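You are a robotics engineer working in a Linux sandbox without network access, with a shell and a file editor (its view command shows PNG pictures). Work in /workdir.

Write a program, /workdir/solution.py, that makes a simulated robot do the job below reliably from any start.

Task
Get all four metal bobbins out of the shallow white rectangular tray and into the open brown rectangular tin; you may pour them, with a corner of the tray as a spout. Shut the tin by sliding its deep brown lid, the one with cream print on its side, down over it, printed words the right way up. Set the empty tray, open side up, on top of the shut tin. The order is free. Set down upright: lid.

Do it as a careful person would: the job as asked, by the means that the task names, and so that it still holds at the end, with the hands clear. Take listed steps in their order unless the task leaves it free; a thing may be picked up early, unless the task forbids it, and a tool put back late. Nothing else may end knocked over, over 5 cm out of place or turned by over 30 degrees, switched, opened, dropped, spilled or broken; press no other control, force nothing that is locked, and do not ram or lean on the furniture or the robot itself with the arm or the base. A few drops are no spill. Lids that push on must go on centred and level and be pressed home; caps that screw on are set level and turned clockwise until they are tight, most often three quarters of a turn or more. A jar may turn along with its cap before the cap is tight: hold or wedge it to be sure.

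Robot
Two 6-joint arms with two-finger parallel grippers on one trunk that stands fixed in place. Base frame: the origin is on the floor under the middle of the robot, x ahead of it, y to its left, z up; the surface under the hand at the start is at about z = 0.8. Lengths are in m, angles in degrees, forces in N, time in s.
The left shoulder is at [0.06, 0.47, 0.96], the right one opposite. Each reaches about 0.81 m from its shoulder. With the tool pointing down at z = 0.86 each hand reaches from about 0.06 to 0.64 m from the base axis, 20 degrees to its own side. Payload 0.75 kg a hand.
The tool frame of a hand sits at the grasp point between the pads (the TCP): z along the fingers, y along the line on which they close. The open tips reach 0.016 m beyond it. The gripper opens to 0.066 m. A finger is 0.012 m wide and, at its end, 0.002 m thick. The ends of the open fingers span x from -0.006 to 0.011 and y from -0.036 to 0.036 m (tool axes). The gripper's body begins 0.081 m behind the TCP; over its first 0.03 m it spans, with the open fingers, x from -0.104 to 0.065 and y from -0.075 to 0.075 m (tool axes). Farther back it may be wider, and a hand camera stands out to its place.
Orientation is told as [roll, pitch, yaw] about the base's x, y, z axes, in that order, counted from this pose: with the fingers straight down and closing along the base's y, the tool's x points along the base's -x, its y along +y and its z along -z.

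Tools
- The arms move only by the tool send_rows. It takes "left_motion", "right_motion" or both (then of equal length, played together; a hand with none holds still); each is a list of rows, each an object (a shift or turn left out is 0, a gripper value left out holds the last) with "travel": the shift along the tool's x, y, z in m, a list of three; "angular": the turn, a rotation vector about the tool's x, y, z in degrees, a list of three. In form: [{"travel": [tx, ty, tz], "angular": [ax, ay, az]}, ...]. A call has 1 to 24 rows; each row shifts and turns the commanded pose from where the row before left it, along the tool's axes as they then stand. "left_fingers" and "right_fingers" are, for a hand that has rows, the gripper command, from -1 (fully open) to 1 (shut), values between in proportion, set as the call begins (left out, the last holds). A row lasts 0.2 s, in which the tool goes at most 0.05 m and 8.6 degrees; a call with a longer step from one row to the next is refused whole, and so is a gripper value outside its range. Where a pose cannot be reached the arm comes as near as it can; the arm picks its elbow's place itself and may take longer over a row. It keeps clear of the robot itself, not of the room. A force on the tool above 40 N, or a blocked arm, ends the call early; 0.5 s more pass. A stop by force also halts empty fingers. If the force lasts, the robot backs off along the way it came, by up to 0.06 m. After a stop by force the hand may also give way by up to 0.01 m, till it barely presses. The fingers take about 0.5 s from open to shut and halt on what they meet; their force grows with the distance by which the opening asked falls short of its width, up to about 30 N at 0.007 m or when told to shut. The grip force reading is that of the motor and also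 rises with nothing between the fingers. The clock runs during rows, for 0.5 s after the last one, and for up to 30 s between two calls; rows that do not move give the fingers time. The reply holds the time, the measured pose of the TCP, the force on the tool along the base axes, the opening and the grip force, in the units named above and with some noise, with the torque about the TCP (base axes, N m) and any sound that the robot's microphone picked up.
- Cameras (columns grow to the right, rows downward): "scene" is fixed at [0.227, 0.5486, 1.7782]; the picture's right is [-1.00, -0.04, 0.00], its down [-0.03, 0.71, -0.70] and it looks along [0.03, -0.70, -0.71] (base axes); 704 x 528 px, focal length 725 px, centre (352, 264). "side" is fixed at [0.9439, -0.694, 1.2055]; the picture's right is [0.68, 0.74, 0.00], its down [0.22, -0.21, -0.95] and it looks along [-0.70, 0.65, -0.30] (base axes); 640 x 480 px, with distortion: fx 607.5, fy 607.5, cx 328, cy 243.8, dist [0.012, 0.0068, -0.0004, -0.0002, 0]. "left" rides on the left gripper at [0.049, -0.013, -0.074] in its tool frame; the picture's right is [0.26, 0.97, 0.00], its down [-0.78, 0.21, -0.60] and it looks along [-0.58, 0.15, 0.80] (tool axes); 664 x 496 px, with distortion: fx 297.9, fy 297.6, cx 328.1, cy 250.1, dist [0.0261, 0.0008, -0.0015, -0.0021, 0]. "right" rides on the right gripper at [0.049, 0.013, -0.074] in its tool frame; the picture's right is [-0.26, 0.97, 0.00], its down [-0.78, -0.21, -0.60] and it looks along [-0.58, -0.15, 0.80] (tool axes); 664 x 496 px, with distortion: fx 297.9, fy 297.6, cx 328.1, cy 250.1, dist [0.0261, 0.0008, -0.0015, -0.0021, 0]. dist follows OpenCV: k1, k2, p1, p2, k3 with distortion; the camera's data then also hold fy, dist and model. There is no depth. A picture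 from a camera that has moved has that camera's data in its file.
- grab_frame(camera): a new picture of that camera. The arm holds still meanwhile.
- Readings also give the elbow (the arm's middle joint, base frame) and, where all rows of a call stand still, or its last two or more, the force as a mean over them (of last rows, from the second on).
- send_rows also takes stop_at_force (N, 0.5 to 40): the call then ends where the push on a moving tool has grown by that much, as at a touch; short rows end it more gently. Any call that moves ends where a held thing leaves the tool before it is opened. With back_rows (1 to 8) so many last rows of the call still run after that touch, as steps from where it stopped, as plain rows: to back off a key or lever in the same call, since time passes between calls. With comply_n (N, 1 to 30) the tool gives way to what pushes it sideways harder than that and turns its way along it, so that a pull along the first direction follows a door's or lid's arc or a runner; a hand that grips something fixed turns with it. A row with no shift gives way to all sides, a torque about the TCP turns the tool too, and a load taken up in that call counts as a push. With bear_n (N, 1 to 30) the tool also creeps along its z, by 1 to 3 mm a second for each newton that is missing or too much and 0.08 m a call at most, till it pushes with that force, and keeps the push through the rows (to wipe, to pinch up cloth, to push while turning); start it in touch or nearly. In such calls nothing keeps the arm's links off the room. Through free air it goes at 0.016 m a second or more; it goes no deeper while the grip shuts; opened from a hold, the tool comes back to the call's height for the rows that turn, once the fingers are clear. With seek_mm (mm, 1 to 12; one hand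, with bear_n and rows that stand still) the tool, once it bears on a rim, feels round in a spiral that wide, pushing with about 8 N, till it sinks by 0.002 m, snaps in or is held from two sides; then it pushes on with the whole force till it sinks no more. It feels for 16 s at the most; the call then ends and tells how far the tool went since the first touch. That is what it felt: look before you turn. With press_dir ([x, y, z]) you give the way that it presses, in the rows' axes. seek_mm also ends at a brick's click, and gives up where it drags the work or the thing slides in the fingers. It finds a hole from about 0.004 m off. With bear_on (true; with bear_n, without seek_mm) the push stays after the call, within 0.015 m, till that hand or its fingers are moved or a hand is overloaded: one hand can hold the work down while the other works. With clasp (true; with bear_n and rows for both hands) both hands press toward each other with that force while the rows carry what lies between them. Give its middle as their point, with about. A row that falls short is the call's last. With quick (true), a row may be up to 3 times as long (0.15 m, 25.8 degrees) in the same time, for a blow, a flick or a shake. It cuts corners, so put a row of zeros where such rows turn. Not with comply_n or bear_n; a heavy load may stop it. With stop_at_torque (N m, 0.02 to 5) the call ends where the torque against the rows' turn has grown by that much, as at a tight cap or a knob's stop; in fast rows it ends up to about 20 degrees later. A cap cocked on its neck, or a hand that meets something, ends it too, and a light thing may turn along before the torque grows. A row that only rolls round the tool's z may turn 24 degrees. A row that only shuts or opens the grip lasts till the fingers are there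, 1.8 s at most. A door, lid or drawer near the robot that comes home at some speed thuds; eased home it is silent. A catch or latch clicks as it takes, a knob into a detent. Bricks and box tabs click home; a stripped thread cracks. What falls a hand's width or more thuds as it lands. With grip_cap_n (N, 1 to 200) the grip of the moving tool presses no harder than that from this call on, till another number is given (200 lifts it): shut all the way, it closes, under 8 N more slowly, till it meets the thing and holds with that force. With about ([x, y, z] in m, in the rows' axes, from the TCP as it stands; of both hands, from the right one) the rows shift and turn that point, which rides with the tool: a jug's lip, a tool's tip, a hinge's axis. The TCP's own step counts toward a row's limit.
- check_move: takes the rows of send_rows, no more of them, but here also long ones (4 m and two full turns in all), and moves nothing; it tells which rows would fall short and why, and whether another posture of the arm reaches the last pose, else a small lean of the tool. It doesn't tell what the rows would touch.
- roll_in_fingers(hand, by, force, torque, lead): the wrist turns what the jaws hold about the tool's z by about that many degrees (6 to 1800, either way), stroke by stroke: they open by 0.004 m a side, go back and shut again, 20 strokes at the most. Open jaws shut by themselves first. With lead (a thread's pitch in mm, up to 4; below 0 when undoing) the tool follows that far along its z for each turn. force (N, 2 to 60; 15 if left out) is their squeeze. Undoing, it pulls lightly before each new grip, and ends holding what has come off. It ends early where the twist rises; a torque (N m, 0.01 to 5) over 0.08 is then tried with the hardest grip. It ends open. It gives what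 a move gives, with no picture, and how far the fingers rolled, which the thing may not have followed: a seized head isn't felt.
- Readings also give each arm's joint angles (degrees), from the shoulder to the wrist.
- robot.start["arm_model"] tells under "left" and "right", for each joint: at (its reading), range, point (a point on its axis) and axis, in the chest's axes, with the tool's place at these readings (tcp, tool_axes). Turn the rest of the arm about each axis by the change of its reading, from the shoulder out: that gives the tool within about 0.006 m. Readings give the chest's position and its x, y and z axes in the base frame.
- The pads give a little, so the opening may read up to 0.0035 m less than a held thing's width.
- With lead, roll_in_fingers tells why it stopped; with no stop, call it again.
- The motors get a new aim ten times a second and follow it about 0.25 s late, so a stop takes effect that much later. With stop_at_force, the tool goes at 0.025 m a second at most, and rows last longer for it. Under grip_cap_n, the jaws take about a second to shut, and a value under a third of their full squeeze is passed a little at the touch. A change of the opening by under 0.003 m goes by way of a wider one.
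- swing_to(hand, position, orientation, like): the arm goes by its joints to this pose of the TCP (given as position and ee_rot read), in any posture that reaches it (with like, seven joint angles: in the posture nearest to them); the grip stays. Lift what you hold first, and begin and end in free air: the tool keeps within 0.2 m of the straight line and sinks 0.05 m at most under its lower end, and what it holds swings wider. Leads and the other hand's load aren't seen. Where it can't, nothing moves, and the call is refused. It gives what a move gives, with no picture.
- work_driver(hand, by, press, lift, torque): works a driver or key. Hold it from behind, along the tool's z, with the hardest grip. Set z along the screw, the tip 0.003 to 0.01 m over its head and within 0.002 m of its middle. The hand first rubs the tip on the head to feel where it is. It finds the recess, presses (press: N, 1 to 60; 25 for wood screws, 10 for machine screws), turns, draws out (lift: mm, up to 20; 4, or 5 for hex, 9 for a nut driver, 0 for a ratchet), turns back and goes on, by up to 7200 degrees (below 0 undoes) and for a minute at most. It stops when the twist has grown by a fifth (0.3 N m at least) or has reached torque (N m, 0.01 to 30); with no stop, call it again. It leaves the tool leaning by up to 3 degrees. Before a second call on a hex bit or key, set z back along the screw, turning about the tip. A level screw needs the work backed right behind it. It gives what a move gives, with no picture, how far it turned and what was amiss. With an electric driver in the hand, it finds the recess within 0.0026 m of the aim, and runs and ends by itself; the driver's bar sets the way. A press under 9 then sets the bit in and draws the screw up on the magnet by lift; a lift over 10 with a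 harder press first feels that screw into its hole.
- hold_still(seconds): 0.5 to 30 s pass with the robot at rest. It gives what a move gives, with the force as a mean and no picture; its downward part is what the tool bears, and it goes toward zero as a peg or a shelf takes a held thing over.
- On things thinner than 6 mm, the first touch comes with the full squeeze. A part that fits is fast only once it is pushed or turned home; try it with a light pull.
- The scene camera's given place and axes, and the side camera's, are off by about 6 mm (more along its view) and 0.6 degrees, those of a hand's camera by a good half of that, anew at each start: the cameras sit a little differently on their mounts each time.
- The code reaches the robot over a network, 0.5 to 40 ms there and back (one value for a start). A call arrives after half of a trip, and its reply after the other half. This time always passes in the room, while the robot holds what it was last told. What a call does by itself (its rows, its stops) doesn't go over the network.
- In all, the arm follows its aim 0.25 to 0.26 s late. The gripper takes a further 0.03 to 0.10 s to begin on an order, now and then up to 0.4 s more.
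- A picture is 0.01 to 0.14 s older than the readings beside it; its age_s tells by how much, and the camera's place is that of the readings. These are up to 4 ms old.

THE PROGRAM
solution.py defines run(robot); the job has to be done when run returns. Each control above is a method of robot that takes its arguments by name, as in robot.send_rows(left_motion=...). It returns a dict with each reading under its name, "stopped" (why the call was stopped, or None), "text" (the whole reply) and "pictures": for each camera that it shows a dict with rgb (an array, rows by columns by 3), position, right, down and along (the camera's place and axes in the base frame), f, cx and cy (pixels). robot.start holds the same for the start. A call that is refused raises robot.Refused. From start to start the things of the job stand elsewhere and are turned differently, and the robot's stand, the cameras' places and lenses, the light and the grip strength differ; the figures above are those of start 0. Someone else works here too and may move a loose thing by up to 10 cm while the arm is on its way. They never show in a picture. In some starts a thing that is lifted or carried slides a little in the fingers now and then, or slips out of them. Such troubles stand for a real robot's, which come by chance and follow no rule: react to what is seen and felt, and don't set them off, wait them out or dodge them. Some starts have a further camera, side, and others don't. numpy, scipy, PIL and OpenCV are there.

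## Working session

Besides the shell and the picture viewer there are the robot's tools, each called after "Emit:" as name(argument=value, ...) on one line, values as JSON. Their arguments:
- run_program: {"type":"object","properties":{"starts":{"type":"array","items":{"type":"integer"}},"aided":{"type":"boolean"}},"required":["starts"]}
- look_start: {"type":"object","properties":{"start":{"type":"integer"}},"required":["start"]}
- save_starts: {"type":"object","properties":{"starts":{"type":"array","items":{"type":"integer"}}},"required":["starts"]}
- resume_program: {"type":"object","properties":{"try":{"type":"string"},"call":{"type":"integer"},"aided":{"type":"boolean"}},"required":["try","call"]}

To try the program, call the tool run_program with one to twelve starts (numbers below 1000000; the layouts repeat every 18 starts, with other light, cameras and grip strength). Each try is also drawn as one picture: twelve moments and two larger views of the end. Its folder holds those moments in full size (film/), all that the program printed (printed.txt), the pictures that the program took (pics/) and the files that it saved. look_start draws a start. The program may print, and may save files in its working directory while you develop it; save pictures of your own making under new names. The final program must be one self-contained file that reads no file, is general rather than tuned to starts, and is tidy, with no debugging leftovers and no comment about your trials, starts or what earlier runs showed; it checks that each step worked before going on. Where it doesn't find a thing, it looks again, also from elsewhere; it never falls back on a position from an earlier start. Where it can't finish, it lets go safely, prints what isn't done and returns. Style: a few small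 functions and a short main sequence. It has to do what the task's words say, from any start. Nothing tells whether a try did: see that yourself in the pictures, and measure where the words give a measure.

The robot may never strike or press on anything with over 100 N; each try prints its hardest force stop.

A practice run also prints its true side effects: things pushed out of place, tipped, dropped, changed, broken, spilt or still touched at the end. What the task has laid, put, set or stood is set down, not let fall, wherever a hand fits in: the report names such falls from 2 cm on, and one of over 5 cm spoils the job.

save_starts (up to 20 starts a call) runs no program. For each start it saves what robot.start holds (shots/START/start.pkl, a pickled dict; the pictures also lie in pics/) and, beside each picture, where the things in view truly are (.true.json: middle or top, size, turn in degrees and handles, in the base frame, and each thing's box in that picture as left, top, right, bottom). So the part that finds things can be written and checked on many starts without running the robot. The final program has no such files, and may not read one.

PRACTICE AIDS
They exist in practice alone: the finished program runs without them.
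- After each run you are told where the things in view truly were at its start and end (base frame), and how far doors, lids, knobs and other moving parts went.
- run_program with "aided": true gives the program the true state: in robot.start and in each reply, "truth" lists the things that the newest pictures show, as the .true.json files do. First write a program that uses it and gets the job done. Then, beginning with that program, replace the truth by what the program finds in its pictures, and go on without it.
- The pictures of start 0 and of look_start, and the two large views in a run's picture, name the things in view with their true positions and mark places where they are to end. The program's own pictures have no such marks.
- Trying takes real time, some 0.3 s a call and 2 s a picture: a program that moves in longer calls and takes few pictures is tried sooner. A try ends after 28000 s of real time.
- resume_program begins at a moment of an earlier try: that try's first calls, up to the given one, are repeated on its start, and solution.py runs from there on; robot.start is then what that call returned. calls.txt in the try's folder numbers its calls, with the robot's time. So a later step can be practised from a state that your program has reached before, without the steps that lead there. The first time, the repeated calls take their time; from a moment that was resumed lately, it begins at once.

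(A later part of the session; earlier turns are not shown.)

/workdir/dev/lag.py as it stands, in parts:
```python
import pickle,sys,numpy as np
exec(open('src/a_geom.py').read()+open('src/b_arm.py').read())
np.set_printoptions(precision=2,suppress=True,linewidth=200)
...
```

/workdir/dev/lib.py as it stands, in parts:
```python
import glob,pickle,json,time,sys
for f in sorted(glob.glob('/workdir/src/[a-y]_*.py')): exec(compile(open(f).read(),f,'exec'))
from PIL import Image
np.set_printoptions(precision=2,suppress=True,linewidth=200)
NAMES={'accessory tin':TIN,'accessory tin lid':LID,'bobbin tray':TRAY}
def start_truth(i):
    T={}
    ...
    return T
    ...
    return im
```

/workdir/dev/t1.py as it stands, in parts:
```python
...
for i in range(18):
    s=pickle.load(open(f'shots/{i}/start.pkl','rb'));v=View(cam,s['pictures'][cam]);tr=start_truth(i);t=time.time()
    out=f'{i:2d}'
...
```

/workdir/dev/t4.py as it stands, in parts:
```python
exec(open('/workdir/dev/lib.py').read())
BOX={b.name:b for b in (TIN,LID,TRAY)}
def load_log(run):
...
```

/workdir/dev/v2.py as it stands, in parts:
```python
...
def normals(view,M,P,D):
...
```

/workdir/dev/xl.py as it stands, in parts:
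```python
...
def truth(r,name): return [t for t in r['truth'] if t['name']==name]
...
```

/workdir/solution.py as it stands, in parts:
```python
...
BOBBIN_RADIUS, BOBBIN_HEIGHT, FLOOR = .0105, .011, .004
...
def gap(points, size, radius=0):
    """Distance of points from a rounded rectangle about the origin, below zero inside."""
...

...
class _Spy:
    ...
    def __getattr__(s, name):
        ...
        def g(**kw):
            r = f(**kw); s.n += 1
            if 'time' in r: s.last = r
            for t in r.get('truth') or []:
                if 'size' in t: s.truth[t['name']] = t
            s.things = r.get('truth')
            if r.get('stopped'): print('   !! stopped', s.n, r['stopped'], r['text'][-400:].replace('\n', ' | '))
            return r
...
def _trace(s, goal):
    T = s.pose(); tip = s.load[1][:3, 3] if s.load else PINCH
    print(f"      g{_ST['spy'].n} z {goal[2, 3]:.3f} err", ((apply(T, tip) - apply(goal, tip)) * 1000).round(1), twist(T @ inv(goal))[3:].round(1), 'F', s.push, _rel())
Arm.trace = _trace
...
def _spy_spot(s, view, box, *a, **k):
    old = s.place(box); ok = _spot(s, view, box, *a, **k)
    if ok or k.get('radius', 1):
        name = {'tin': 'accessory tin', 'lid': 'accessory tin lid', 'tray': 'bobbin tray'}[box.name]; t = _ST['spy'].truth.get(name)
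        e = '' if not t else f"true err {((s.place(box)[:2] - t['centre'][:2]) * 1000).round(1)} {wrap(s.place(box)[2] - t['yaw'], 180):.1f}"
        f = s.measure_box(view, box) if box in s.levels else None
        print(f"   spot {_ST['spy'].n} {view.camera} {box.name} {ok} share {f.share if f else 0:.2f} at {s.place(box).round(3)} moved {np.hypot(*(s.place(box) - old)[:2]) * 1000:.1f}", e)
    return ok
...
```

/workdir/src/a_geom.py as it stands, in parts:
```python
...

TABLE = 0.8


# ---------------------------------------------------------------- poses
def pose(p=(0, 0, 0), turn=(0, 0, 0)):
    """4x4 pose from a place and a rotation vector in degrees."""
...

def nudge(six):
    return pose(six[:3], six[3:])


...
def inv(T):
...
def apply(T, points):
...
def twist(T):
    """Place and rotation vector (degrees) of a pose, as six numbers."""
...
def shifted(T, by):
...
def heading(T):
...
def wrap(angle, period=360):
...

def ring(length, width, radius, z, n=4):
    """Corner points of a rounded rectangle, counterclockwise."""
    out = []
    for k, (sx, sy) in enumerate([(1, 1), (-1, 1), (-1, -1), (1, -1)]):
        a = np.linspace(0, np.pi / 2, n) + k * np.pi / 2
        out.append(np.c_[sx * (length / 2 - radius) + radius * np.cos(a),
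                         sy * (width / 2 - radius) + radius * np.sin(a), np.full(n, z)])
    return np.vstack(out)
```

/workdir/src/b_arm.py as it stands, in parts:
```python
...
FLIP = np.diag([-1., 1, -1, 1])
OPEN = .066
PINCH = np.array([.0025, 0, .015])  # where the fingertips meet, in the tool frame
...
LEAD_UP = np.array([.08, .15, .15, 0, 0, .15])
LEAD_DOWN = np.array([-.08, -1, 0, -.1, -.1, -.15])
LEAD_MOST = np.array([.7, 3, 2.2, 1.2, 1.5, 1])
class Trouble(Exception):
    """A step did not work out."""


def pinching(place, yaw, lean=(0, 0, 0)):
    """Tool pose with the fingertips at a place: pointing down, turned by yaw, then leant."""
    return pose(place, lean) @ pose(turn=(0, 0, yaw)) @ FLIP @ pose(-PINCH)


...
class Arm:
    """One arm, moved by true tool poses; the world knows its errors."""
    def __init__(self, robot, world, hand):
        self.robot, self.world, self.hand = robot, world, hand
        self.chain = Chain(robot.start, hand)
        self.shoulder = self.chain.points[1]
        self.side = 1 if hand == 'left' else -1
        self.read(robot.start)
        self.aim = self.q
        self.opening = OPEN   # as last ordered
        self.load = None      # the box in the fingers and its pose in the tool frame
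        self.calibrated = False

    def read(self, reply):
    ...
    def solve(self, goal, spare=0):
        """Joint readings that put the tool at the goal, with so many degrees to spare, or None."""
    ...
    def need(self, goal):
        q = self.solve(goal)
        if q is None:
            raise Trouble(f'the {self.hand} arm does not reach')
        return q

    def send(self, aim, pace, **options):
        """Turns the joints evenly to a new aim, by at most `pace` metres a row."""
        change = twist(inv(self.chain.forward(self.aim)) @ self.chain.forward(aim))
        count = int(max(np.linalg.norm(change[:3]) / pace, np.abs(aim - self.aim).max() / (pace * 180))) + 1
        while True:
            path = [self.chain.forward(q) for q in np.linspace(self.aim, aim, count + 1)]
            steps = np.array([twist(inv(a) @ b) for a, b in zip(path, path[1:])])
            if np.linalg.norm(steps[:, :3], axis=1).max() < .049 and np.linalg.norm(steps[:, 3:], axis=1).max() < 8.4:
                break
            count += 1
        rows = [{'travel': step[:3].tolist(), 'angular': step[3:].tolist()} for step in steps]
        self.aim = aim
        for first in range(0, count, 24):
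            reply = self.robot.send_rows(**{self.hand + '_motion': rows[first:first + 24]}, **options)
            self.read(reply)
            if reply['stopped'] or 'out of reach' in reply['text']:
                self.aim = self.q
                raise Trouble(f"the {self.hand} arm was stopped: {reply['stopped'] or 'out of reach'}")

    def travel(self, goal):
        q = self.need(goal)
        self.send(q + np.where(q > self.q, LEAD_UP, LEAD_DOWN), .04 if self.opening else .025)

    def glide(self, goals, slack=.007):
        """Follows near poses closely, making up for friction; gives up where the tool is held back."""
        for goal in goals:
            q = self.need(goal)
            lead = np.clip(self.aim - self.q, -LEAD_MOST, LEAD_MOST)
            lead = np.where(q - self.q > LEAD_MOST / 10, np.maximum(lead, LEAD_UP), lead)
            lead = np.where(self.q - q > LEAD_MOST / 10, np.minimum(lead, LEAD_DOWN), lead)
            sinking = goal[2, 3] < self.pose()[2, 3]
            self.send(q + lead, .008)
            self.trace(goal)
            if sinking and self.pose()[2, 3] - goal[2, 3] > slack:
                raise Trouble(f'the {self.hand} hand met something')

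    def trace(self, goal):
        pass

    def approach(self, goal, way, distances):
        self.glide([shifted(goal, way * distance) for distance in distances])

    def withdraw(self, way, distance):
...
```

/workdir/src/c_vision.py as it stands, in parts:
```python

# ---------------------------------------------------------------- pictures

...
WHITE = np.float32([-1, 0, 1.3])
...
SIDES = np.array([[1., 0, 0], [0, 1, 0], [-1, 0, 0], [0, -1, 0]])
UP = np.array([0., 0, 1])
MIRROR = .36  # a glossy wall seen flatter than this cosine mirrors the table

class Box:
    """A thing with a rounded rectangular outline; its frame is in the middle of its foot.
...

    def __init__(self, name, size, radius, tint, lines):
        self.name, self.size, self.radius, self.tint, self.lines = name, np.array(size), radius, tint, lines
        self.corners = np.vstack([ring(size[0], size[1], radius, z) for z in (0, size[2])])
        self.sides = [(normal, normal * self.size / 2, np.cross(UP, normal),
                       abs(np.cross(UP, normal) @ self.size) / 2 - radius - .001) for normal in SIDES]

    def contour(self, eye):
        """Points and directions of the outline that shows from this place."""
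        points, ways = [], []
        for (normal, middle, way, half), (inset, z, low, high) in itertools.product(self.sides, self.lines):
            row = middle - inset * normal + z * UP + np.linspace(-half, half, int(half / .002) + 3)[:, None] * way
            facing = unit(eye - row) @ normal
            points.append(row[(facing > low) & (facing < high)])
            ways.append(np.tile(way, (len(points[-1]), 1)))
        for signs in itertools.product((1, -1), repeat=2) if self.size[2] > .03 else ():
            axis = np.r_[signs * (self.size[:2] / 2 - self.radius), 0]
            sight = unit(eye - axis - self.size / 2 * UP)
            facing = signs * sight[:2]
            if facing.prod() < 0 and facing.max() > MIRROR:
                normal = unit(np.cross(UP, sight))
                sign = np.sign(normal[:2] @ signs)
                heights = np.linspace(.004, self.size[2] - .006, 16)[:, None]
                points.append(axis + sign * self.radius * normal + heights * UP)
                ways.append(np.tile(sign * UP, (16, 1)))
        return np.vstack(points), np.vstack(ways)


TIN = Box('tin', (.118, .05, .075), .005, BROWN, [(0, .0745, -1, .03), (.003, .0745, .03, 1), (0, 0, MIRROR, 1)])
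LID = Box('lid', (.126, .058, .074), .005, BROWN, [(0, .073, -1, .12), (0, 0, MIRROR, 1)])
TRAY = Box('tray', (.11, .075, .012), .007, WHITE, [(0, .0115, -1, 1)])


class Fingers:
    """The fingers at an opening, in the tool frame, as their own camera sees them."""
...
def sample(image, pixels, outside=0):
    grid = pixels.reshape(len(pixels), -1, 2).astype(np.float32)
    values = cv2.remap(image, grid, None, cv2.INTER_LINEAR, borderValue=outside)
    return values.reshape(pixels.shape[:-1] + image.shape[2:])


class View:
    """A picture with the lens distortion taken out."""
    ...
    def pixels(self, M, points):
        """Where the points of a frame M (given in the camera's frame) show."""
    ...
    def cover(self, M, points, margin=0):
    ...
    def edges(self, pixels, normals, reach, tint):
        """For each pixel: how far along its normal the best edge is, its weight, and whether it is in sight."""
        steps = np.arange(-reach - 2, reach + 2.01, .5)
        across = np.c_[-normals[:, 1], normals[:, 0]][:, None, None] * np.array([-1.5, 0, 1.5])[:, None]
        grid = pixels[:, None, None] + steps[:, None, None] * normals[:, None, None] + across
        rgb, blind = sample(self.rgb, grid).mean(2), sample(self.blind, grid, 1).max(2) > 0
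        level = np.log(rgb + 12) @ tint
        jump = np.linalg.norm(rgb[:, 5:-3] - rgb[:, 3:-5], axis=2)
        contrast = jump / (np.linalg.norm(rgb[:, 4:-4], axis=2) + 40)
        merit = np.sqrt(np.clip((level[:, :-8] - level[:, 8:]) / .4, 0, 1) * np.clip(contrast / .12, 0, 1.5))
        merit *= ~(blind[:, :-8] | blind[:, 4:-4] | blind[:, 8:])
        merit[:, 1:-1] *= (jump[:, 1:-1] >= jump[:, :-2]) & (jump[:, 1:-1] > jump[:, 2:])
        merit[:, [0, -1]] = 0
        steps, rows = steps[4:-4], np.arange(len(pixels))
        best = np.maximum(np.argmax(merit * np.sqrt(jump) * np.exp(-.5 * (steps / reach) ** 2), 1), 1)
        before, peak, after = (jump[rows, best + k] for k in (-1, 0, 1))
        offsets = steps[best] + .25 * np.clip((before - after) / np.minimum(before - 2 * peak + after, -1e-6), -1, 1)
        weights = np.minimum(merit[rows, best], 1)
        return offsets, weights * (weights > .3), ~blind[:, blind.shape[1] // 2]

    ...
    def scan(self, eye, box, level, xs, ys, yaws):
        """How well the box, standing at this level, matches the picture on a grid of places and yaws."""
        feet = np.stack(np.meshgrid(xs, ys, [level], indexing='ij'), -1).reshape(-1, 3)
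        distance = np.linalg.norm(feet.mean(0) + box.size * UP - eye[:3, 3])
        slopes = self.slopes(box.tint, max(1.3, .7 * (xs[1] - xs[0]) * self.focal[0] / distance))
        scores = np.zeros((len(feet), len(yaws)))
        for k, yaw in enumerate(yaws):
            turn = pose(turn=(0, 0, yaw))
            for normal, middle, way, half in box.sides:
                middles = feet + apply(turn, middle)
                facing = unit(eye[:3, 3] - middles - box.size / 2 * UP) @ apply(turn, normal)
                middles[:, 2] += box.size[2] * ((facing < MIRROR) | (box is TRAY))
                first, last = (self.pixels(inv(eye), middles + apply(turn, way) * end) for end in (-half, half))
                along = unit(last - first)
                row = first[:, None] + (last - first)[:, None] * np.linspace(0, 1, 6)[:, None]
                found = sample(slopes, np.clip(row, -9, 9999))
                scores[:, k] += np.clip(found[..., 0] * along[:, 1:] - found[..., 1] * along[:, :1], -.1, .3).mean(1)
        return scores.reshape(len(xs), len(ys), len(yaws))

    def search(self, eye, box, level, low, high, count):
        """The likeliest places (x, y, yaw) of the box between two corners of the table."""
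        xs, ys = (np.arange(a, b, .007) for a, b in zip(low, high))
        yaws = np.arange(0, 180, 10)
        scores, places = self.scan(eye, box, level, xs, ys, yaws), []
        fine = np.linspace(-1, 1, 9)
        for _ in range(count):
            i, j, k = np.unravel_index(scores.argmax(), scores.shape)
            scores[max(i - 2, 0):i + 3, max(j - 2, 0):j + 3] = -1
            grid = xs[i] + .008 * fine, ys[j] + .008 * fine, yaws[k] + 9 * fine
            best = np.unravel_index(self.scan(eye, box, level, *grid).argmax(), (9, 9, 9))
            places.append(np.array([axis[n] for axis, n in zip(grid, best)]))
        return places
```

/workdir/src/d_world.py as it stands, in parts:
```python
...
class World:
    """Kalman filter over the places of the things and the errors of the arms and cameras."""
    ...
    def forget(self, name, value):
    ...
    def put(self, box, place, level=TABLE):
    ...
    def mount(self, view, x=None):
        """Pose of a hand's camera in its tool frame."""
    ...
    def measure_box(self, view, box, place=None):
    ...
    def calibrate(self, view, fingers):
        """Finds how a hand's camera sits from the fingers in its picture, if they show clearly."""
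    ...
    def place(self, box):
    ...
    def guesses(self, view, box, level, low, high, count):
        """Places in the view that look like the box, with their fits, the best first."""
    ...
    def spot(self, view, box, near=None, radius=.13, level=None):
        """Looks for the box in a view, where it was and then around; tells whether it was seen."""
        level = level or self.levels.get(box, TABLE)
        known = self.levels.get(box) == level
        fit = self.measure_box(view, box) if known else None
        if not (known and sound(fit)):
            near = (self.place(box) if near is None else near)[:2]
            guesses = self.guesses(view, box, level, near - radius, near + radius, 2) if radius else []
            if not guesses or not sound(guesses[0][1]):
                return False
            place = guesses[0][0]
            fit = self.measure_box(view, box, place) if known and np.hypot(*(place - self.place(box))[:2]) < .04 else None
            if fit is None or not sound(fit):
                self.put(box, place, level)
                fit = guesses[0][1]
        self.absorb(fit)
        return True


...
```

```bash
cd /workdir && cat > dev/t6.py <<'EOF'
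import sys; sys.argv+=['']
exec(open('/workdir/dev/t4.py').read().split("if __name__")[0])
s,L=load_log('runs/006_start12')
k=[i for i,e in enumerate(L) if e['camera']=='left'][0];e=L[k];v=e['view'];W=L[k+1]['W']
eye=W.eye(v);c=W.place(TRAY)
xs,ys=(c[i]+np.arange(-140,141)*.0005 for i in (0,1))
grid=np.stack(np.meshgrid(xs,ys,[.815],indexing='ij'),-1)[:,:,0]
im=sample(v.rgb,v.pixels(inv(eye),grid))
Image.fromarray(cv2.resize(im.astype(np.uint8),None,fx=3,fy=3,interpolation=cv2.INTER_CUBIC)).save('pics/t6.png')
EOF
python3 dev/t6.py
```

```text
(no output)
```

View /workdir/pics/t6.png

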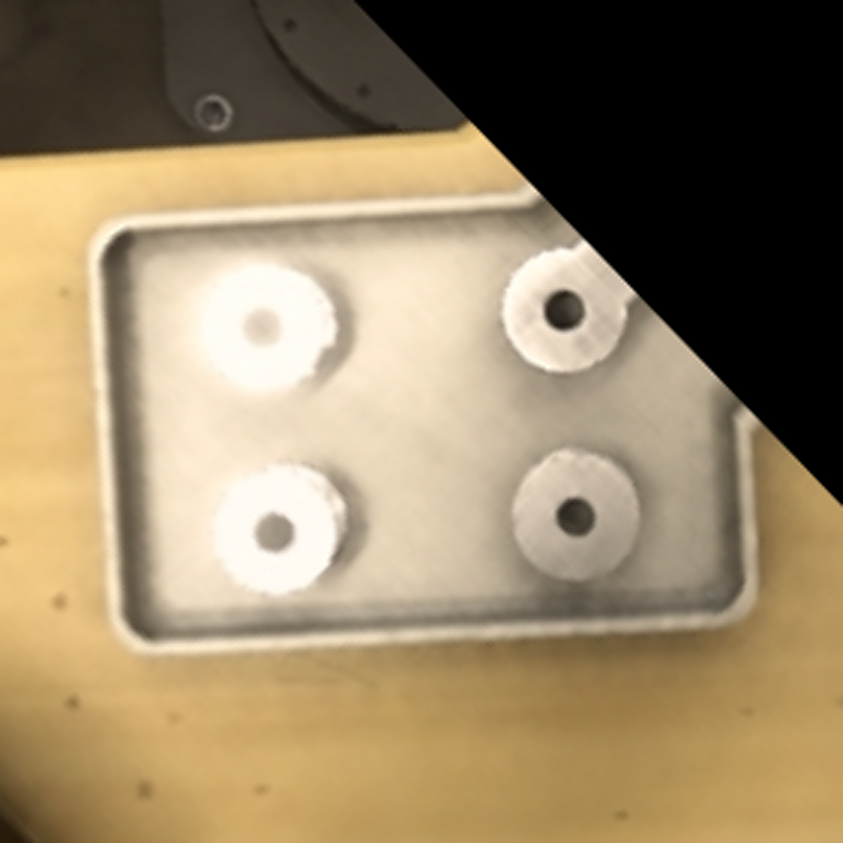

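```bash
cd /workdir && cp -r src src_v0 && python3 - <<'EOF'
import re
def sub(f,a,b):
    s=open(f).read(); assert s.count(a)==1,(f,a,s.count(a)); open(f,'w').write(s.replace(a,b))
f='src/a_geom.py'
sub(f,"TABLE = 0.8\n","TABLE = 0.8\nUP = np.array([0., 0, 1])\n")
sub(f,"def nudge(six):","def spin(angle):\n    return pose(turn=(0, 0, angle))\n\n\ndef nudge(six):")
sub(f,"def ring(",'''def grid(xs, ys, z):
    return np.stack(np.meshgrid(xs, ys, [z], indexing='ij'), -1)[:, :, 0]


def ring(''')
f='src/b_arm.py'
sub(f,"pose(place, lean) @ pose(turn=(0, 0, yaw)) @ FLIP","pose(place, lean) @ spin(yaw) @ FLIP")
sub(f,"""        self.load = None      # the box in the fingers and its pose in the tool frame
""","""        self.load = None      # the thing in the fingers
        self.held = None      # and its pose in the tool frame
""")
sub(f,"""            if reply['stopped'] or 'out of reach' in reply['text']:
                self.aim = self.q
""","""            if reply['stopped'] or 'out of reach' in reply['text']:
                self.aim = self.q
""")
sub(f,"""            self.trace(goal)
""","")
sub(f,"""    def trace(self, goal):
        pass

""","")
sub(f,"""            q = self.need(goal)
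            lead = np.clip(self.aim - self.q, -LEAD_MOST, LEAD_MOST)
            lead = np.where(q - self.q > LEAD_MOST / 10, np.maximum(lead, LEAD_UP), lead)
            lead = np.where(self.q - q > LEAD_MOST / 10, np.minimum(lead, LEAD_DOWN), lead)
            sinking = goal[2, 3] < self.pose()[2, 3]
            self.send(q + lead, .008)
""","""            sinking = goal[2, 3] < self.pose()[2, 3]
            self.creep(goal)
""")
sub(f,'''    def glide(self, goals, slack=.007):
        """Follows near poses closely, making up for friction; gives up where the tool is held back."""''','''    def creep(self, goal):
        """Goes to a near pose, making up for the joints' friction."""
        q = self.need(goal)
        lead = np.clip(self.aim - self.q, -LEAD_MOST, LEAD_MOST)
        lead = np.where(q - self.q > LEAD_MOST / 10, np.maximum(lead, LEAD_UP), lead)
        lead = np.where(self.q - q > LEAD_MOST / 10, np.minimum(lead, LEAD_DOWN), lead)
        self.send(q + lead, .008)

    def glide(self, goals, slack=.007):
        """Follows near poses closely; gives up where the tool is held back."""''')
sub(f,'''    def approach(self, goal, way, distances):
        self.glide([shifted(goal, way * distance) for distance in distances])
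''','''    def approach(self, goal, way, distance):
        """Comes to the goal from so far along this way."""
        self.travel(shifted(goal, way * distance))
        self.glide([shifted(goal, way * part) for part in (.07, .052, .036, .022, .01, 0) if part < distance - .008])
''')
f='src/c_vision.py'
sub(f,"UP = np.array([0., 0, 1])\n","")
sub(f,'''    def __init__(self, name, size, radius, tint, lines):
        self.name, self.size, self.radius, self.tint, self.lines = name, np.array(size), radius, tint, lines
''','''    def __init__(self, name, size, radius, tint, lines, hollow=False):
        self.name, self.size, self.radius = name, np.array(size), radius
        self.tint, self.lines, self.hollow = tint, lines, hollow
''')
sub(f,'''    def contour(self, eye):
        """Points and directions of the outline''','''    def gap(self, points):
        """Distance of points from the outline as seen from above, below zero inside."""
        beyond = np.abs(points[..., :2]) - self.size[:2] / 2 + self.radius
        return np.linalg.norm(np.maximum(beyond, 0), axis=-1) + np.minimum(beyond.max(-1), 0) - self.radius

    def clearance(self, points):
        """Least distance of points from the walls."""
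        gaps = abs(self.gap(points) + WALL / 2) - WALL / 2 if self.hollow else self.gap(points)
        return np.maximum(gaps, points[:, 2] - self.size[2]).min()

    def contour(self, eye):
        """Points and directions of the outline''')
sub(f,"MIRROR = .36 ","WALL, FLOOR = .003, .004\nMIRROR = .36 ")
sub(f,"(.003, .0745, .03, 1), (0, 0, MIRROR, 1)])","(WALL, .0745, .03, 1), (0, 0, MIRROR, 1)], True)")
sub(f,"WHITE, [(0, .0115, -1, 1)])\n","WHITE, [(0, .0115, -1, 1)], True)\nBOBBIN = Box('bobbin', (.021, .021, .011), .0105, WHITE, [])\n")
sub(f,"feet = np.stack(np.meshgrid(xs, ys, [level], indexing='ij'), -1).reshape(-1, 3)","feet = grid(xs, ys, level).reshape(-1, 3)")
sub(f,"            turn = pose(turn=(0, 0, yaw))\n","            turn = spin(yaw)\n")
sub(f,"""            grid = xs[i] + .008 * fine, ys[j] + .008 * fine, yaws[k] + 9 * fine
            best = np.unravel_index(self.scan(eye, box, level, *grid).argmax(), (9, 9, 9))
            places.append(np.array([axis[n] for axis, n in zip(grid, best)]))
        return places
""","""            axes = xs[i] + .008 * fine, ys[j] + .008 * fine, yaws[k] + 9 * fine
            best = np.unravel_index(self.scan(eye, box, level, *axes).argmax(), (9, 9, 9))
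            places.append(np.array([axis[n] for axis, n in zip(axes, best)]))
        return places

    def bobbins(self, eye, middle, radius):
        \"\"\"Feet of the bobbins that stand around this place, known by their rim and their hole.\"\"\"
        steps = np.arange(-radius, radius, .0005)
        feet = middle + grid(steps, steps, 0)
        pixels = self.pixels(inv(eye), feet + BOBBIN.size * UP)
        level = cv2.GaussianBlur(np.log(sample(self.rgb, pixels).mean(2) + 12), (0, 0), 1)
        slopes = np.dstack(np.gradient(level)) * (sample(self.blind, pixels, 1) == 0)[..., None]
        rim = hole = 0
        for angle in np.linspace(0, 2 * np.pi, 32, endpoint=False):
            way = np.array([np.cos(angle), np.sin(angle)])
            across, along = slopes @ way, abs(slopes @ [-way[1], way[0]])
            rim += np.roll(np.tanh((abs(across) - along) / .02), np.rint(-21 * way).astype(int), (0, 1)) / 32
            hole += np.roll(np.tanh((across - along) / .03), np.rint(-6.2 * way).astype(int), (0, 1)) / 32
        scores = cv2.GaussianBlur(np.sqrt(np.maximum(rim, 0) * np.maximum(hole, 0)), (0, 0), 1)
        peaks = (scores > .35) & (scores == cv2.dilate(scores, np.ones((41, 41))))
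        return list(feet[peaks])
""")
sub(f,"""    grid = pixels.reshape(len(pixels), -1, 2).astype(np.float32)
    values = cv2.remap(image, grid, None,""","""    rows = pixels.reshape(len(pixels), -1, 2).astype(np.float32)
    values = cv2.remap(image, rows, None,""")
sub(f,"""        grid = pixels[:, None, None] + steps[:, None, None] * normals[:, None, None] + across
        rgb, blind = sample(self.rgb, grid).mean(2), sample(self.blind, grid, 1).max(2) > 0""","""        strips = pixels[:, None, None] + steps[:, None, None] * normals[:, None, None] + across
        rgb, blind = sample(self.rgb, strips).mean(2), sample(self.blind, strips, 1).max(2) > 0""")
f='src/d_world.py'
sub(f,"""            place = guesses[0][0]
""","""            place = guesses[0][0]
            place[2] = self.place(box)[2] + wrap(place[2] - self.place(box)[2], 180)
""")
EOF
cat > src/e_cell.py <<'EOF'


# ---------------------------------------------------------------- looking and planning

AREA = np.array([[.15, -.62], [.66, .42]])  # the part of the table where things are sought
CRUISE = TABLE + .1                         # no part of a hand or its load travels lower


def hand_points(opening):
    """Points on the fingers and on the face of the gripper's body, in the tool frame."""
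    depths = np.arange(0, 86, 4)
    outer = np.interp(depths, [0, 36, 56, 97], [2, 18, 26, 42])
    fingers = [[2.5 + x * min(3.75 + .36 * depth, 25), sign * (opening * 500 + y * thick), 16 - depth]
               for depth, thick in zip(depths, outer) for x in (-1, 0, 1) for y in (0, 1) for sign in (-1, 1)]
    body = grid(np.linspace(-104, 65, 9), np.linspace(-75, 75, 8), -81).reshape(-1, 3)
    return np.vstack([fingers, body]) / 1000


def choose(options, what):
    """The cheapest option whose poses its arm reaches."""
    for option in sorted(options, key=lambda option: option.cost):
        if all(option.arm.solve(T, 6) is not None for T in option.poses):
            return option
    raise OutOfReach(f'no arm reaches {what}')


def twisting(arm, T):
    """Cost of turning the wrist away from its middle and of stretching the arm."""
    wrist = apply(T, [0, 0, -.2]) - arm.shoulder
    turn = wrap(heading(T @ FLIP) - np.degrees(np.arctan2(wrist[1], wrist[0])))
    return (turn / 120) ** 2 + max(np.linalg.norm(wrist) - .54, 0) * 25


def crowding(clearance):
    """Cost of passing things at this distance."""
    return max(.004 - clearance, 0) * 2000 + max(.012 - clearance, 0) * 50


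class Cell:
    """The robot with what it knows."""

    def __init__(self, robot):
        self.robot, self.world = robot, World()
        self.arms = [Arm(robot, self.world, hand) for hand in ('right', 'left')]
        self.fixed = [camera for camera in ('scene', 'side') if camera in robot.start['pictures']]
        self.out = list(self.arms)  # the arms that are not parked
        self.surveyed = set()
        self.loose = 4              # bobbins that have not been put into the tin

    def holder(self, thing):
        return next((arm for arm in self.arms if arm.load is thing), None)

    def lowest(self, arm, T):
        points = hand_points(OPEN)
        if arm.load:
            points = np.vstack([points, apply(arm.held, arm.load.corners)])
        return apply(T, points)[:, 2].min()

    def rise(self, arm, way=UP):
        missing = CRUISE - self.lowest(arm, arm.pose())
        if missing > 0:
            arm.withdraw(way, (missing + .005) / way[2])

    def park(self, arm):
        if arm in self.out:
            self.rise(arm)
            arm.travel(pinching((.33, .42 * arm.side, 1.09), 0))
            self.out.remove(arm)

    def use(self, arm):
        for other in self.arms:
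            if other is not arm:
                self.park(other)
        self.out = [arm]
        return arm

    def photo(self, camera):
        return View(camera, self.robot.grab_frame(camera=camera)['pictures'][camera])

    def look(self, arm):
        """A view from the arm's camera, with the fingers and their load blanked out."""
        view = View(arm.hand, self.robot.grab_frame(camera=arm.hand)['pictures'][arm.hand], arm)
        fingers = Fingers(arm.width)
        self.world.forget('play', 0)
        if not arm.calibrated and arm.opening == OPEN:
            arm.calibrated = self.world.calibrate(view, fingers)
        M = inv(self.world.mount(view))
        for part in fingers.parts:
            view.cover(M, part)
        if arm.load:
            if arm.load is not BOBBIN:
                self.follow_load(view, M)
            view.cover(M @ arm.held, arm.load.corners, 4)
        return view

    def follow_load(self, view, M):
        """Measures how the load has slid or turned between the fingertips."""
        arm = view.arm
        pinch = inv(arm.held) @ pose(PINCH - .005 * UP)
        slips = np.diag([.005, .0002, .005, 3 if arm.load is TRAY else .2, 6, .3]) / 100
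        ways = np.array([twist(pinch @ nudge(slip) @ inv(pinch)) for slip in slips]) * 100
        fit = view.fit(arm.load, M @ arm.held, ways.T @ ways, 24)
        if fit.share > .65:
            arm.held = arm.held @ nudge(fit.step)

    def top(self, box):
        return apply(self.world.pose(box), box.size * UP)

    def overlook(self, arms, target, height, turn=0, like=None):
        """Brings a camera over a target, with the tool turned like a given pose if it can, and gives its view."""
        options = []
        for arm, lean, yaw in itertools.product(arms, (0, 10, 20, 30, 40), range(-180, 180, 20)):
            outward = arm.outward(target)
            T = pinching(target, np.degrees(np.arctan2(outward[1], outward[0])) + turn) if like is None else like
            T = pose(turn=np.cross(outward, UP) * lean) @ spin(yaw) @ T
            spot = np.array([.032 - .2 * height, 0, height])
            if arm.load in (TIN, LID, TRAY):
                spot[1] = .09 * -np.sign(arm.held[1, 3] if arm.load is TRAY else arm.side)
            T = shifted(T, target - apply(T, spot))
            cost = lean / 10 + abs(yaw) / 30 + np.linalg.norm(target - arm.shoulder)
            options.append(SimpleNamespace(cost=cost, arm=arm, poses=[shifted(T, UP * max(CRUISE - self.lowest(arm, T), 0))]))
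        plan = choose(options, 'a place to look from')
        self.use(plan.arm).travel(plan.poses[0])
        return self.look(plan.arm)

    def hints(self, box, level):
        """Places where the box may be: the last known, what the fixed cameras suggest, then all over."""
        if box in self.world.levels:
            yield self.world.place(box)
            self.use(next((arm for arm in self.arms if arm.load), None))
        for camera in self.fixed:
            for place, fit in self.world.guesses(self.photo(camera), box, level, *AREA, 5)[:2]:
                yield place
        for y in (-.2, 0, .2, -.4):
            yield np.array([.38, y])

    def locate(self, box, arms=None, level=None):
        """Finds the box with a hand's camera; gives the view that shows it."""
        level = level or self.world.levels.get(box, TABLE)
        for place in self.hints(box, level):
            for height, turn in ((.15, 0), (.2, 60)):
                try:
                    view = self.overlook(arms or self.arms, np.r_[place[:2], level + box.size[2]], height, turn)
                except OutOfReach:
                    break
                if view.arm.calibrated and self.world.spot(view, box, place, level=level):
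                    return view
        raise Trouble(f'the {box.name} is not to be found')

    def survey(self, arm, *boxes):
        """Looks at each box from several sides, once, which also shows the errors of that arm."""
        for box in boxes:
            if (arm, box) not in self.surveyed:
                arm.grip(OPEN)
                for height, turn in ((.2, -80), (.14, 80)):
                    self.watch(self.overlook([arm], self.top(box), height, turn), box)
                self.surveyed.add((arm, box))

    def watch(self, view, box):
        """Brings all known things up to date with a view; tells whether it shows the box."""
        return box in [other for other in sorted(self.world.levels, key=lambda other: other is not box)
                       if self.world.spot(view, other, radius=.13 if other is box else 0)]

    def confirm(self, arm, box, like, height=.11):
        """Takes a last look at the box before the hand goes there; it must be where it was."""
        before = self.world.pose(box)
        if not self.watch(self.overlook([arm], self.top(box), height, like=like), box):
            self.locate(box, [arm])
        change = twist(inv(before) @ self.world.pose(box))
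        if np.linalg.norm(change[:3]) > .015 or abs(change[5]) > 8:
            raise Trouble(f'the {box.name} has been moved')

    def clearance(self, points, but=None):
        """Least distance of points from the things on the table."""
        return min([1] + [box.clearance(apply(inv(self.world.pose(box)), points))
                          for box in self.world.levels if box is not but])
EOF
python3 - <<'EOF'
s=open('/workdir/src/b_arm.py').read()
s=s.replace('''    """A step did not work out."""
''','''    """A step did not work out."""


class OutOfReach(Trouble):
    """No arm can do what a step needs."""
''').replace("raise Trouble(f'the {self.hand} arm does not reach')","raise OutOfReach(f'the {self.hand} arm does not reach')")
open('/workdir/src/b_arm.py','w').write(s)
EOF
cat > src/f_steps.py <<'EOF'


# ---------------------------------------------------------------- the job

# Where each box is pinched, and the yaw of the tool there, in its own frame.
PINCHES = {TIN: [((0, 0, .05), 0)], LID: [((0, 0, .048), 0)],
           TRAY: [((0, .036, .006), 0), ((0, -.036, .006), 0), ((.0535, 0, .006), 90), ((-.0535, 0, .006), 90)]}
OPENINGS = {TIN: OPEN, LID: OPEN, TRAY: .022, BOBBIN: .033}
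SEAT = TABLE + .004  # height of the lid's foot on the shut tin
# The tilted lid's low corner is hooked over a corner of the tin. It nudges the tin along its length
# while that tilt is taken out, then across. Each row holds how far it has gone along and across
# and how deep it is (mm), and its tilt across and along (degrees).
HOOK = [(-12, -14, -18, 22, 9), (-11, -12, -4, 22, 9), (-9, -10, 7, 22, 9), (-6, -8, 12, 22, 9),
        (-1, -7, 13, 22, 9), (2.5, -7, 13, 22, 8), (4, -7, 13, 22, 5.5), (5.5, -7, 13, 22, 3),
        (5, -6, 12, 22, 0), (4.5, -2, 10.5, 21, 0), (4.5, 2, 9.5, 18, 0), (4.5, 4, 9.5, 14, 0),
        (4.5, 5.5, 9.5, 10, 0), (4.5, 7, 10, 6.5, 0), (4.5, 7.5, 13, 3.5, 0), (4.5, 7, 19, 0, 0),
        (4, 6.5, 29, 0, 0), (4, 6.5, 41, 0, 0), (4, 6.5, 53, 0, 0), (4, 6.5, 63, 0, 0), (4, 6.5, 70, 0, 0)]


def hooking():
    """The lid's paths onto the tin, in the tin's frame."""
    for sx, sy, flip in itertools.product((1, -1), (1, -1), (0, 180)):
        signs = np.array([sx, sy, -1])
        corner = TIN.size * signs * [-.5, -.5, -1]
        middle = pose((LID.size / 2 - WALL) * [sx, sy, 0]) @ spin(flip)
        yield [pose(corner + signs * row[:3] / 1000, (0, -sx * row[4], 0)) @ pose(turn=(sy * row[3], 0, 0)) @ middle
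               for row in HOOK]


def lowering(height):
    """Paths straight down to this height."""
    return [[pose(UP * (height + gap)) @ spin(flip) for gap in (.035, .022, .012, .005, 0)] for flip in (0, 180)]


def placings(cell, arm, box, held, base, paths):
    """Options to lead a held box along one of the paths, which are given in the frame of the base."""
    for path in paths:
        tools = [base @ step @ inv(held) for step in path]
        yield SimpleNamespace(cost=twisting(arm, tools[1]) + twisting(arm, tools[-1]), arm=arm, path=path,
                              poses=[shifted(tools[0], UP * .02), tools[-1]] + tools[::4])


def takings(cell, box, base, paths):
    """Options to pick the box up such that it can be led along one of the paths."""
    points = hand_points(OPENINGS[box])
    for (place, yaw), flip, lean in itertools.product(PINCHES[box], (0, 180), range(-30, 31, 10)):
        grip = pinching(place, yaw + flip, apply(spin(yaw), (0, lean, 0)))
        T = cell.world.pose(box) @ grip
        cost = abs(lean) / 10 + yaw / 180 + crowding(cell.clearance(apply(T, points), box))
        for arm in cell.arms:
            for then in placings(cell, arm, box, inv(grip), base, paths):
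                yield SimpleNamespace(cost=cost + twisting(arm, T) + then.cost, arm=arm, grip=grip,
                                      poses=[T, T @ pose(-.1 * UP), shifted(T, .1 * UP)] + then.poses)


def seize(cell, arm, thing, goal, held):
    """Brings the fingers down around a thing, shuts them and lifts it."""
    arm.grip(OPENINGS[thing])
    arm.approach(goal, -goal[:3, 2], (CRUISE - goal[2, 3]) + .01 if thing in (TRAY, BOBBIN) else .06)
    arm.grip(0)
    width = WALL if thing is TRAY else thing.size[1]
    if abs(arm.width - width + .001) > .004:
        raise Trouble(f'the fingers missed the {thing.name}')
    arm.load, arm.held = thing, held
    cell.world.levels.pop(thing, None)
    cell.rise(arm)


def let_go(cell, arm):
    arm.grip(OPENINGS[arm.load])
    arm.load = None
    cell.rise(arm, -arm.pose()[:3, 2])


def bring(cell, box, base, paths):
    """Takes the box, unless it is held, and leads it along one of the paths onto the base."""
    world, arm = cell.world, cell.holder(box)
    if not arm:
        cell.survey(choose(takings(cell, box, world.pose(base), paths), f'the {box.name}').arm, base, box)
        plan = choose(takings(cell, box, world.pose(base), paths), f'the {box.name}')
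        arm = cell.use(plan.arm)
        cell.confirm(arm, box, plan.poses[0])
        seize(cell, arm, box, world.pose(box) @ plan.grip, inv(plan.grip))
    plan = choose(placings(cell, arm, box, arm.held, world.pose(base), paths), f'the {base.name}')
    cell.confirm(arm, base, plan.poses[1])
    tools = [world.pose(base) @ step @ inv(arm.held) for step in plan.path]
    arm.travel(shifted(tools[0], UP * .02))
    world.put(base, world.place(base), world.levels[base])
    arm.glide(tools)
    return arm


def set_free(cell, arm, level):
    """Lets go of the box in the fingers and checks that it stands at this level."""
    box, T = arm.load, arm.pose() @ arm.held
    cell.world.put(box, (*T[:2, 3], heading(T)), level)
    let_go(cell, arm)
    arm.grip(OPEN)
    for height, turn in ((.14, 0), (.18, 60), (.18, -60)):
        if cell.world.spot(cell.overlook([arm], cell.top(box), height, turn), box, radius=.03):
            return
    raise Trouble(f'the {box.name} does not stand where it was put')


def leaning(arm, place, yaw, lean):
    return pinching(place, yaw, np.cross(arm.outward(place), UP) * lean)


def bobbin_grips(cell, arms, foot, others):
    """Options to pinch a bobbin."""
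    points = hand_points(OPENINGS[BOBBIN])
    for arm, yaw, lean in itertools.product(arms, range(0, 360, 15), (0, 10, 20, 30)):
        T = leaning(arm, foot + UP * .003, cell.world.place(TRAY)[2] + yaw, lean)
        near = apply(T, points)
        clearance = min([cell.clearance(near)] + [BOBBIN.clearance(near - other) for other in others if other is not foot])
        yield SimpleNamespace(cost=lean / 10 + twisting(arm, T) + crowding(clearance), arm=arm, foot=foot,
                              poses=[T, T @ pose(-.1 * UP), shifted(T, .1 * UP)])


def bobbin_drops(cell, arm):
    """Options to let a bobbin go deep in the tin."""
    tin = cell.world.pose(TIN)
    points = np.vstack([hand_points(OPENINGS[BOBBIN]), ring(.021, .021, .0105, .018) + PINCH * [1, 1, 0]])
    along = (-.014, .014)[cell.loose % 2]
    for yaw, lean, across, depth in itertools.product((90, -90), (0, 10, 20, 30), range(-9, 10, 3), (42, 34, 26)):
        T = leaning(arm, apply(tin, (along, across / 1000, TIN.size[2] - depth / 1000)), heading(tin) + yaw, lean)
        cost = lean / 10 - depth / 10 + twisting(arm, T) + crowding(cell.clearance(apply(T, points)) + .0005)
        yield SimpleNamespace(cost=cost, arm=arm, poses=[T, T @ pose(-.08 * UP)])


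def bobbins_in_tray(cell, view):
    tray = cell.world.pose(TRAY)
    feet = view.bobbins(cell.world.eye(view), apply(tray, FLOOR * UP), .075)
    return [foot for foot in feet if TRAY.gap(apply(inv(tray), foot)) < 0]


def bobbin_arm(cell, place):
    """The arm that gets from this place into the tin most easily."""
    options = []
    for arm in cell.arms:
        try:
            grip, drop = choose(bobbin_grips(cell, [arm], place, []), ''), choose(bobbin_drops(cell, arm), '')
            options.append(SimpleNamespace(cost=grip.cost + drop.cost - (cell.out == [arm]), arm=arm, poses=[]))
        except OutOfReach:
            continue
    return choose(options, 'both the bobbins and the tin').arm


def take_bobbin(cell):
    """Picks up a bobbin; gives the arm that holds it, or None where there is none."""
    arm = bobbin_arm(cell, apply(cell.world.pose(TRAY), FLOOR * UP))
    cell.survey(arm, TIN, TRAY)
    arm.grip(OPEN)
    feet = bobbins_in_tray(cell, cell.locate(TRAY, [arm]))
    if not feet:
        return None
    plan = choose([grip for foot in feet for grip in bobbin_grips(cell, [arm], foot, feet)], 'a bobbin')
    view = cell.overlook([arm], plan.foot + BOBBIN.size * UP, .1, like=plan.poses[0])
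    cell.watch(view, None)
    feet = view.bobbins(cell.world.eye(view), plan.foot, .022)
    if not feet:
        raise Trouble('the bobbin is no longer there')
    goal = shifted(plan.poses[0], feet[0] - plan.foot)
    seize(cell, arm, BOBBIN, goal, inv(goal) @ pose(feet[0]))
    return arm


def fill_tin(cell):
    for box in (TIN, TRAY, LID):
        if box not in cell.world.levels:
            cell.locate(box)
    while arm := cell.holder(BOBBIN) or take_bobbin(cell):
        cell.confirm(arm, TIN, choose(bobbin_drops(cell, arm), 'the tin').poses[0], .075)
        goal = choose(bobbin_drops(cell, arm), 'the tin').poses[0]
        arm.approach(goal, -goal[:3, 2], .07)
        cell.loose -= 1
        let_go(cell, arm)


def shut_tin(cell):
    arm = bring(cell, LID, TIN, list(hooking()))
    arm.creep(shifted(arm.pose(), -.008 * UP))
    if (arm.pose() @ arm.held)[2, 3] > SEAT + .006:
        raise Trouble('the lid did not go home')
    arm.creep(shifted(arm.pose(), .001 * UP))
    del cell.world.levels[TIN]
    set_free(cell, arm, SEAT)


def stack_tray(cell):
    set_free(cell, bring(cell, TRAY, LID, lowering(LID.size[2])), SEAT + LID.size[2])


def recover(cell):
    for arm in cell.out:
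        if arm.load and arm.load is not TRAY and arm.width < .005:
            arm.load = None
        if not arm.load and not arm.opening:
            arm.grip(min(arm.width + .012, OPEN))
        cell.rise(arm)


def run(robot):
    cell = Cell(robot)
    for step in (fill_tin, shut_tin, stack_tray):
        for _ in range(4):
            try:
                step(cell)
                break
            except Trouble as trouble:
                print(trouble)
                recover(cell)
        else:
            print('not done:', step.__name__)
            break
    cell.use(None)
EOF
cat > dev/z_log.py <<'EOF'


# ---- development only
import pickle as _pickle, time as _time, traceback as _tb
np.set_printoptions(precision=2, suppress=True, linewidth=200)
_LOG = []; _ST = {}
_N = {'tin': 'accessory tin', 'lid': 'accessory tin lid', 'tray': 'bobbin tray'}
class _Spy:
    def __init__(s, robot): s._r = robot; s.start = robot.start; s.Refused = robot.Refused; s.n = 0; s.last = robot.start; s.truth = {}; s.things = None
    def __getattr__(s, name):
        f = getattr(s._r, name)
        def g(**kw):
            s.n += 1; r = f(**kw)
            if 'time' in r: s.last = r
            for t in r.get('truth') or []:
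                if 'size' in t: s.truth[t['name']] = t
            s.things = r.get('truth')
            if r.get('stopped') or 'out of reach' in r['text'] or 'sound' in r['text']: print('   !! stopped', s.n, r.get('stopped'), '::', r['text'].replace('\n', ' | '))
            return r
        return g
def _rel(arm):
    T = _ST['spy'].truth
    if not T or not arm.load or arm.load is BOBBIN: return ''
    a, b = T.get(_N[arm.load.name]), T.get(_N['tin' if arm.load is LID else 'lid'])
    if not a or not b: return ''
    d = apply(pose(turn=(0, 0, -b['yaw'])), np.array(a['centre']) - b['centre']) * 1000
    est = (apply(arm.pose() @ arm.held, arm.load.size * UP / 2) - a['centre']) * 1000
    return f"rel {d.round(1)} dyaw {wrap(a['yaw'] - b['yaw'], 180)} tilt {a['tilt']} {b['tilt']} base {b['centre']} est-true {est.round(1)}"
_creep = Arm.creep
def _spy_creep(s, goal):
    _creep(s, goal)
    T = s.pose(); tip = s.held[:3, 3] if s.load else PINCH
    print(f"      g{_ST['spy'].n} z {goal[2, 3]:.3f} err", ((apply(T, tip) - apply(goal, tip)) * 1000).round(1), twist(T @ inv(goal))[3:].round(1), 'F', s.push, 'w', s.width, _rel(s))
Arm.creep = _spy_creep
_grip = Arm.grip
def _spy_grip(s, opening):
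    n = _ST['spy'].n; _grip(s, opening)
    if _ST['spy'].n > n and opening != OPEN: print(f"   grip {_ST['spy'].n} {s.hand} {opening} -> {s.width} force {_ST['spy'].last[s.hand + '_finger_force']}")
Arm.grip = _spy_grip
_spot = World.spot
def _spy_spot(s, view, box, *a, **k):
    old = s.place(box); ok = _spot(s, view, box, *a, **k)
    if ok or k.get('radius', 1):
        t = _ST['spy'].truth.get(_N[box.name])
        e = '' if not t else f"true err {((s.place(box)[:2] - t['centre'][:2]) * 1000).round(1)} {wrap(s.place(box)[2] - t['yaw'], 180):.1f}"
        f = s.measure_box(view, box) if box in s.levels else None
        print(f"   spot {_ST['spy'].n} {view.camera} {box.name} {ok} share {f.share if f else 0:.2f} at {s.place(box)[0]:.3f} {s.place(box)[1]:.3f} {s.place(box)[2]:.1f} moved {np.hypot(*(s.place(box) - old)[:2]) * 1000:.1f}", e)
    return ok
World.spot = _spy_spot
_bobbins = View.bobbins
def _spy_bobbins(s, eye, middle, radius):
    feet = _bobbins(s, eye, middle, radius); _LOG[-1].setdefault('bobbins', []).append((eye, middle, radius, feet))
    true = [np.array(t['centre']) for t in _ST['spy'].things or [] if t['name'].endswith(' bobbin')]
    print(f"   bobbins {_ST['spy'].n}", *[(f[:2] * 1000).round() if not true else min(((f - t)[:2] * 1000 for t in true), key=np.linalg.norm).round(1) for f in feet])
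    return feet
View.bobbins = _spy_bobbins
_follow = Cell.follow_load
def _spy_follow(s, view, M):
    old = view.arm.held; _follow(s, view, M)
    print(f"   load {_ST['spy'].n} {view.arm.load.name} change", twist(inv(old) @ view.arm.held) * [1e3, 1e3, 1e3, 1, 1, 1], _rel(view.arm))
Cell.follow_load = _spy_follow
_view = View.__init__
def _spy_view(s, camera, picture, arm=None):
    _view(s, camera, picture, arm); w = _ST['cell'].world
    _LOG.append(dict(n=_ST['spy'].n, camera=camera, picture={k: v for k, v in picture.items() if k != 'rgb'}, jpg=cv2.imencode('.png', picture['rgb'])[1], q=arm and arm.q, width=arm and arm.width,
                     load=arm and arm.load and (arm.load.name, arm.held), x=w.x.copy(), P=w.P.copy(), levels={b.name: l for b, l in w.levels.items()}, things=_ST['spy'].things))
View.__init__ = _spy_view
_cell = Cell.__init__
def _spy_cell(s, robot): _cell(s, robot); _ST['cell'] = s
Cell.__init__ = _spy_cell
_run = run
def run(robot):
    _ST['spy'] = _Spy(robot); t = _time.time()
    try: _run(_ST['spy'])
    except Exception: print(_tb.format_exc())
    _pickle.dump(({k: v for k, v in robot.start.items() if k != 'pictures'}, _LOG), open('log.pkl', 'wb'))
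    w = _ST['cell'].world
    for h in ('right', 'left'): print(h, w.x[w.slots[h + ' joints']], w.x[w.slots[h]] * [1e3, 1e3, 1e3, 1, 1, 1])
    print('real', round(_time.time() - t), 'cpu', round(_time.process_time()), 'calls', _ST['spy'].n)
EOF
cat > dev/t7.py <<'EOF'
exec(open('/workdir/dev/lib.py').read())
for i in range(18):
    s=pickle.load(open(f'shots/{i}/start.pkl','rb'));cell=Cell(SimpleNamespace(start=s));W=cell.world
    T=start_truth(i);t=time.time();o=f'{i} '
    for b in (TIN,LID,TRAY): W.put(b,T[b.name])
    try:
        arm=bobbin_arm(cell,apply(W.pose(TRAY),FLOOR*UP));d=choose(bobbin_drops(cell,arm),'');o+=f'{arm.hand} drop {d.cost:.1f} z {apply(d.poses[0],PINCH)[2]:.3f} '
        feet=[apply(W.pose(TRAY),(a*.025,b*.017,FLOOR)) for a in(1,-1) for b in(1,-1)]
        o+=str([round(float(choose(bobbin_grips(cell,[arm],f,feet),'').cost),1) for f in feet])
    except Trouble as e: o+=str(e)
    o+=f' {time.time()-t:.1f}s '
    try:
        p=choose(takings(cell,LID,W.pose(TIN),list(hooking())),'lid');o+=f' | lid {p.arm.hand} {p.cost:.1f} lean {np.degrees(np.arccos(-p.grip[2,2])):.0f}'
    except Trouble as e: o+=str(e)
    W.put(LID,T['tin'],SEAT);del W.levels[TIN]
    try:
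        p=choose(takings(cell,TRAY,W.pose(LID),lowering(.074)),'tray');o+=f' | tray {p.arm.hand} {p.cost:.1f} lean {np.degrees(np.arccos(-p.grip[2,2])):.0f} {apply(p.grip,PINCH)}'
    except Trouble as e: o+=str(e)
    print(o,f'{time.time()-t:.1f}s')
EOF
python3 dev/t7.py
```

```text
0 right drop -2.8 z 0.841 [0.5, 0.7, 0.5, 0.5] 1.5s  | lid right 0.4 lean 0 | tray right 0.2 lean 0 [ 0.   -0.04  0.01] 1.9s
1 left drop -0.9 z 0.849 [0.5, 0.6, 0.5, 0.5] 1.6s  | lid right 0.6 lean 0 | tray left 1.4 lean 0 [ 0.   -0.04  0.01] 2.0s
2 left drop -2.7 z 0.841 [0.4, 0.5, 0.4, 0.4] 1.3s  | lid right 1.8 lean 10 | tray left 0.2 lean 0 [ 0.   -0.04  0.01] 1.7s
3 left drop -1.1 z 0.849 [0.5, 0.5, 0.4, 0.4] 1.4s  | lid right 3.5 lean 30 | tray left 1.4 lean 0 [ 0.   -0.04  0.01] 1.8s
4 right drop -0.6 z 0.849 [10.9, 10.8, 7.4, 8.6] 1.5s  | lid right 1.6 lean 0 | tray right 2.9 lean 20 [ 0.   -0.04  0.01] 1.9s
5 left drop -2.1 z 0.841 [0.5, 0.5, 0.4, 0.5] 1.3s  | lid right 1.7 lean 0 | tray left 1.5 lean 0 [0.05 0.   0.01] 1.7s
6 right drop -2.6 z 0.841 [1.4, 1.1, 2.6, 2.2] 1.5s  | lid right 0.0 lean 0 | tray right 0.9 lean 0 [ 0.   -0.04  0.01] 1.8s
7 left drop -0.6 z 0.849 [0.6, 0.6, 0.5, 0.6] 1.5s  | lid right 2.5 lean 10 | tray right 2.4 lean 20 [ 0.   -0.04  0.01] 1.9s
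8 left drop -2.0 z 0.841 [1.4, 1.5, 0.5, 0.5] 1.4s  | lid right 3.2 lean 20 | tray left 0.9 lean 0 [-0.05  0.    0.01] 1.8s
9 left drop 1.5 z 0.849 [0.5, 0.5, 0.5, 0.5] 1.4s  | lid right 2.4 lean 10 | tray left 2.9 lean 20 [0.05 0.   0.01] 1.9s
10 right drop -3.1 z 0.841 [1.1, 0.5, 2.0, 1.5] 1.6s  | lid right 0.8 lean 0 | tray right 0.8 lean 0 [0.05 0.   0.01] 2.0s
11 right drop -2.7 z 0.841 [0.5, 0.5, 1.5, 1.1] 1.5s  | lid right 0.4 lean 0 | tray right 0.1 lean 0 [ 0.   -0.04  0.01] 1.9s
12 right drop -3.1 z 0.841 [1.2, 0.9, 2.3, 2.0] 1.5s  | lid right 0.9 lean 0 | tray right 0.8 lean 0 [0.05 0.   0.01] 1.9s
13 right drop -3.0 z 0.841 [1.0, 0.5, 1.9, 1.4] 1.5s  | lid right 0.3 lean 0 | tray right 0.5 lean 0 [ 0.   -0.04  0.01] 1.9s
14 left drop -3.1 z 0.841 [0.6, 0.6, 0.5, 0.6] 1.6s  | lid right 0.1 lean 0 | tray left 0.7 lean 0 [-0.05  0.    0.01] 2.0s
15 right drop -3.1 z 0.841 [0.8, 0.6, 1.8, 1.4] 1.5s  | lid right 0.8 lean 0 | tray right 0.7 lean 0 [0.05 0.   0.01] 1.9s
16 left drop -0.9 z 0.841 [0.6, 0.5, 0.5, 0.5] 1.4s  | lid right 1.2 lean 0 | tray left 2.8 lean 0 [0.   0.04 0.01] 1.8s
17 right drop -2.9 z 0.841 [1.5, 1.1, 2.7, 2.3] 1.6s  | lid right 0.3 lean 0 | tray right 1.1 lean 0 [ 0.   -0.04  0.01] 2.0s
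```

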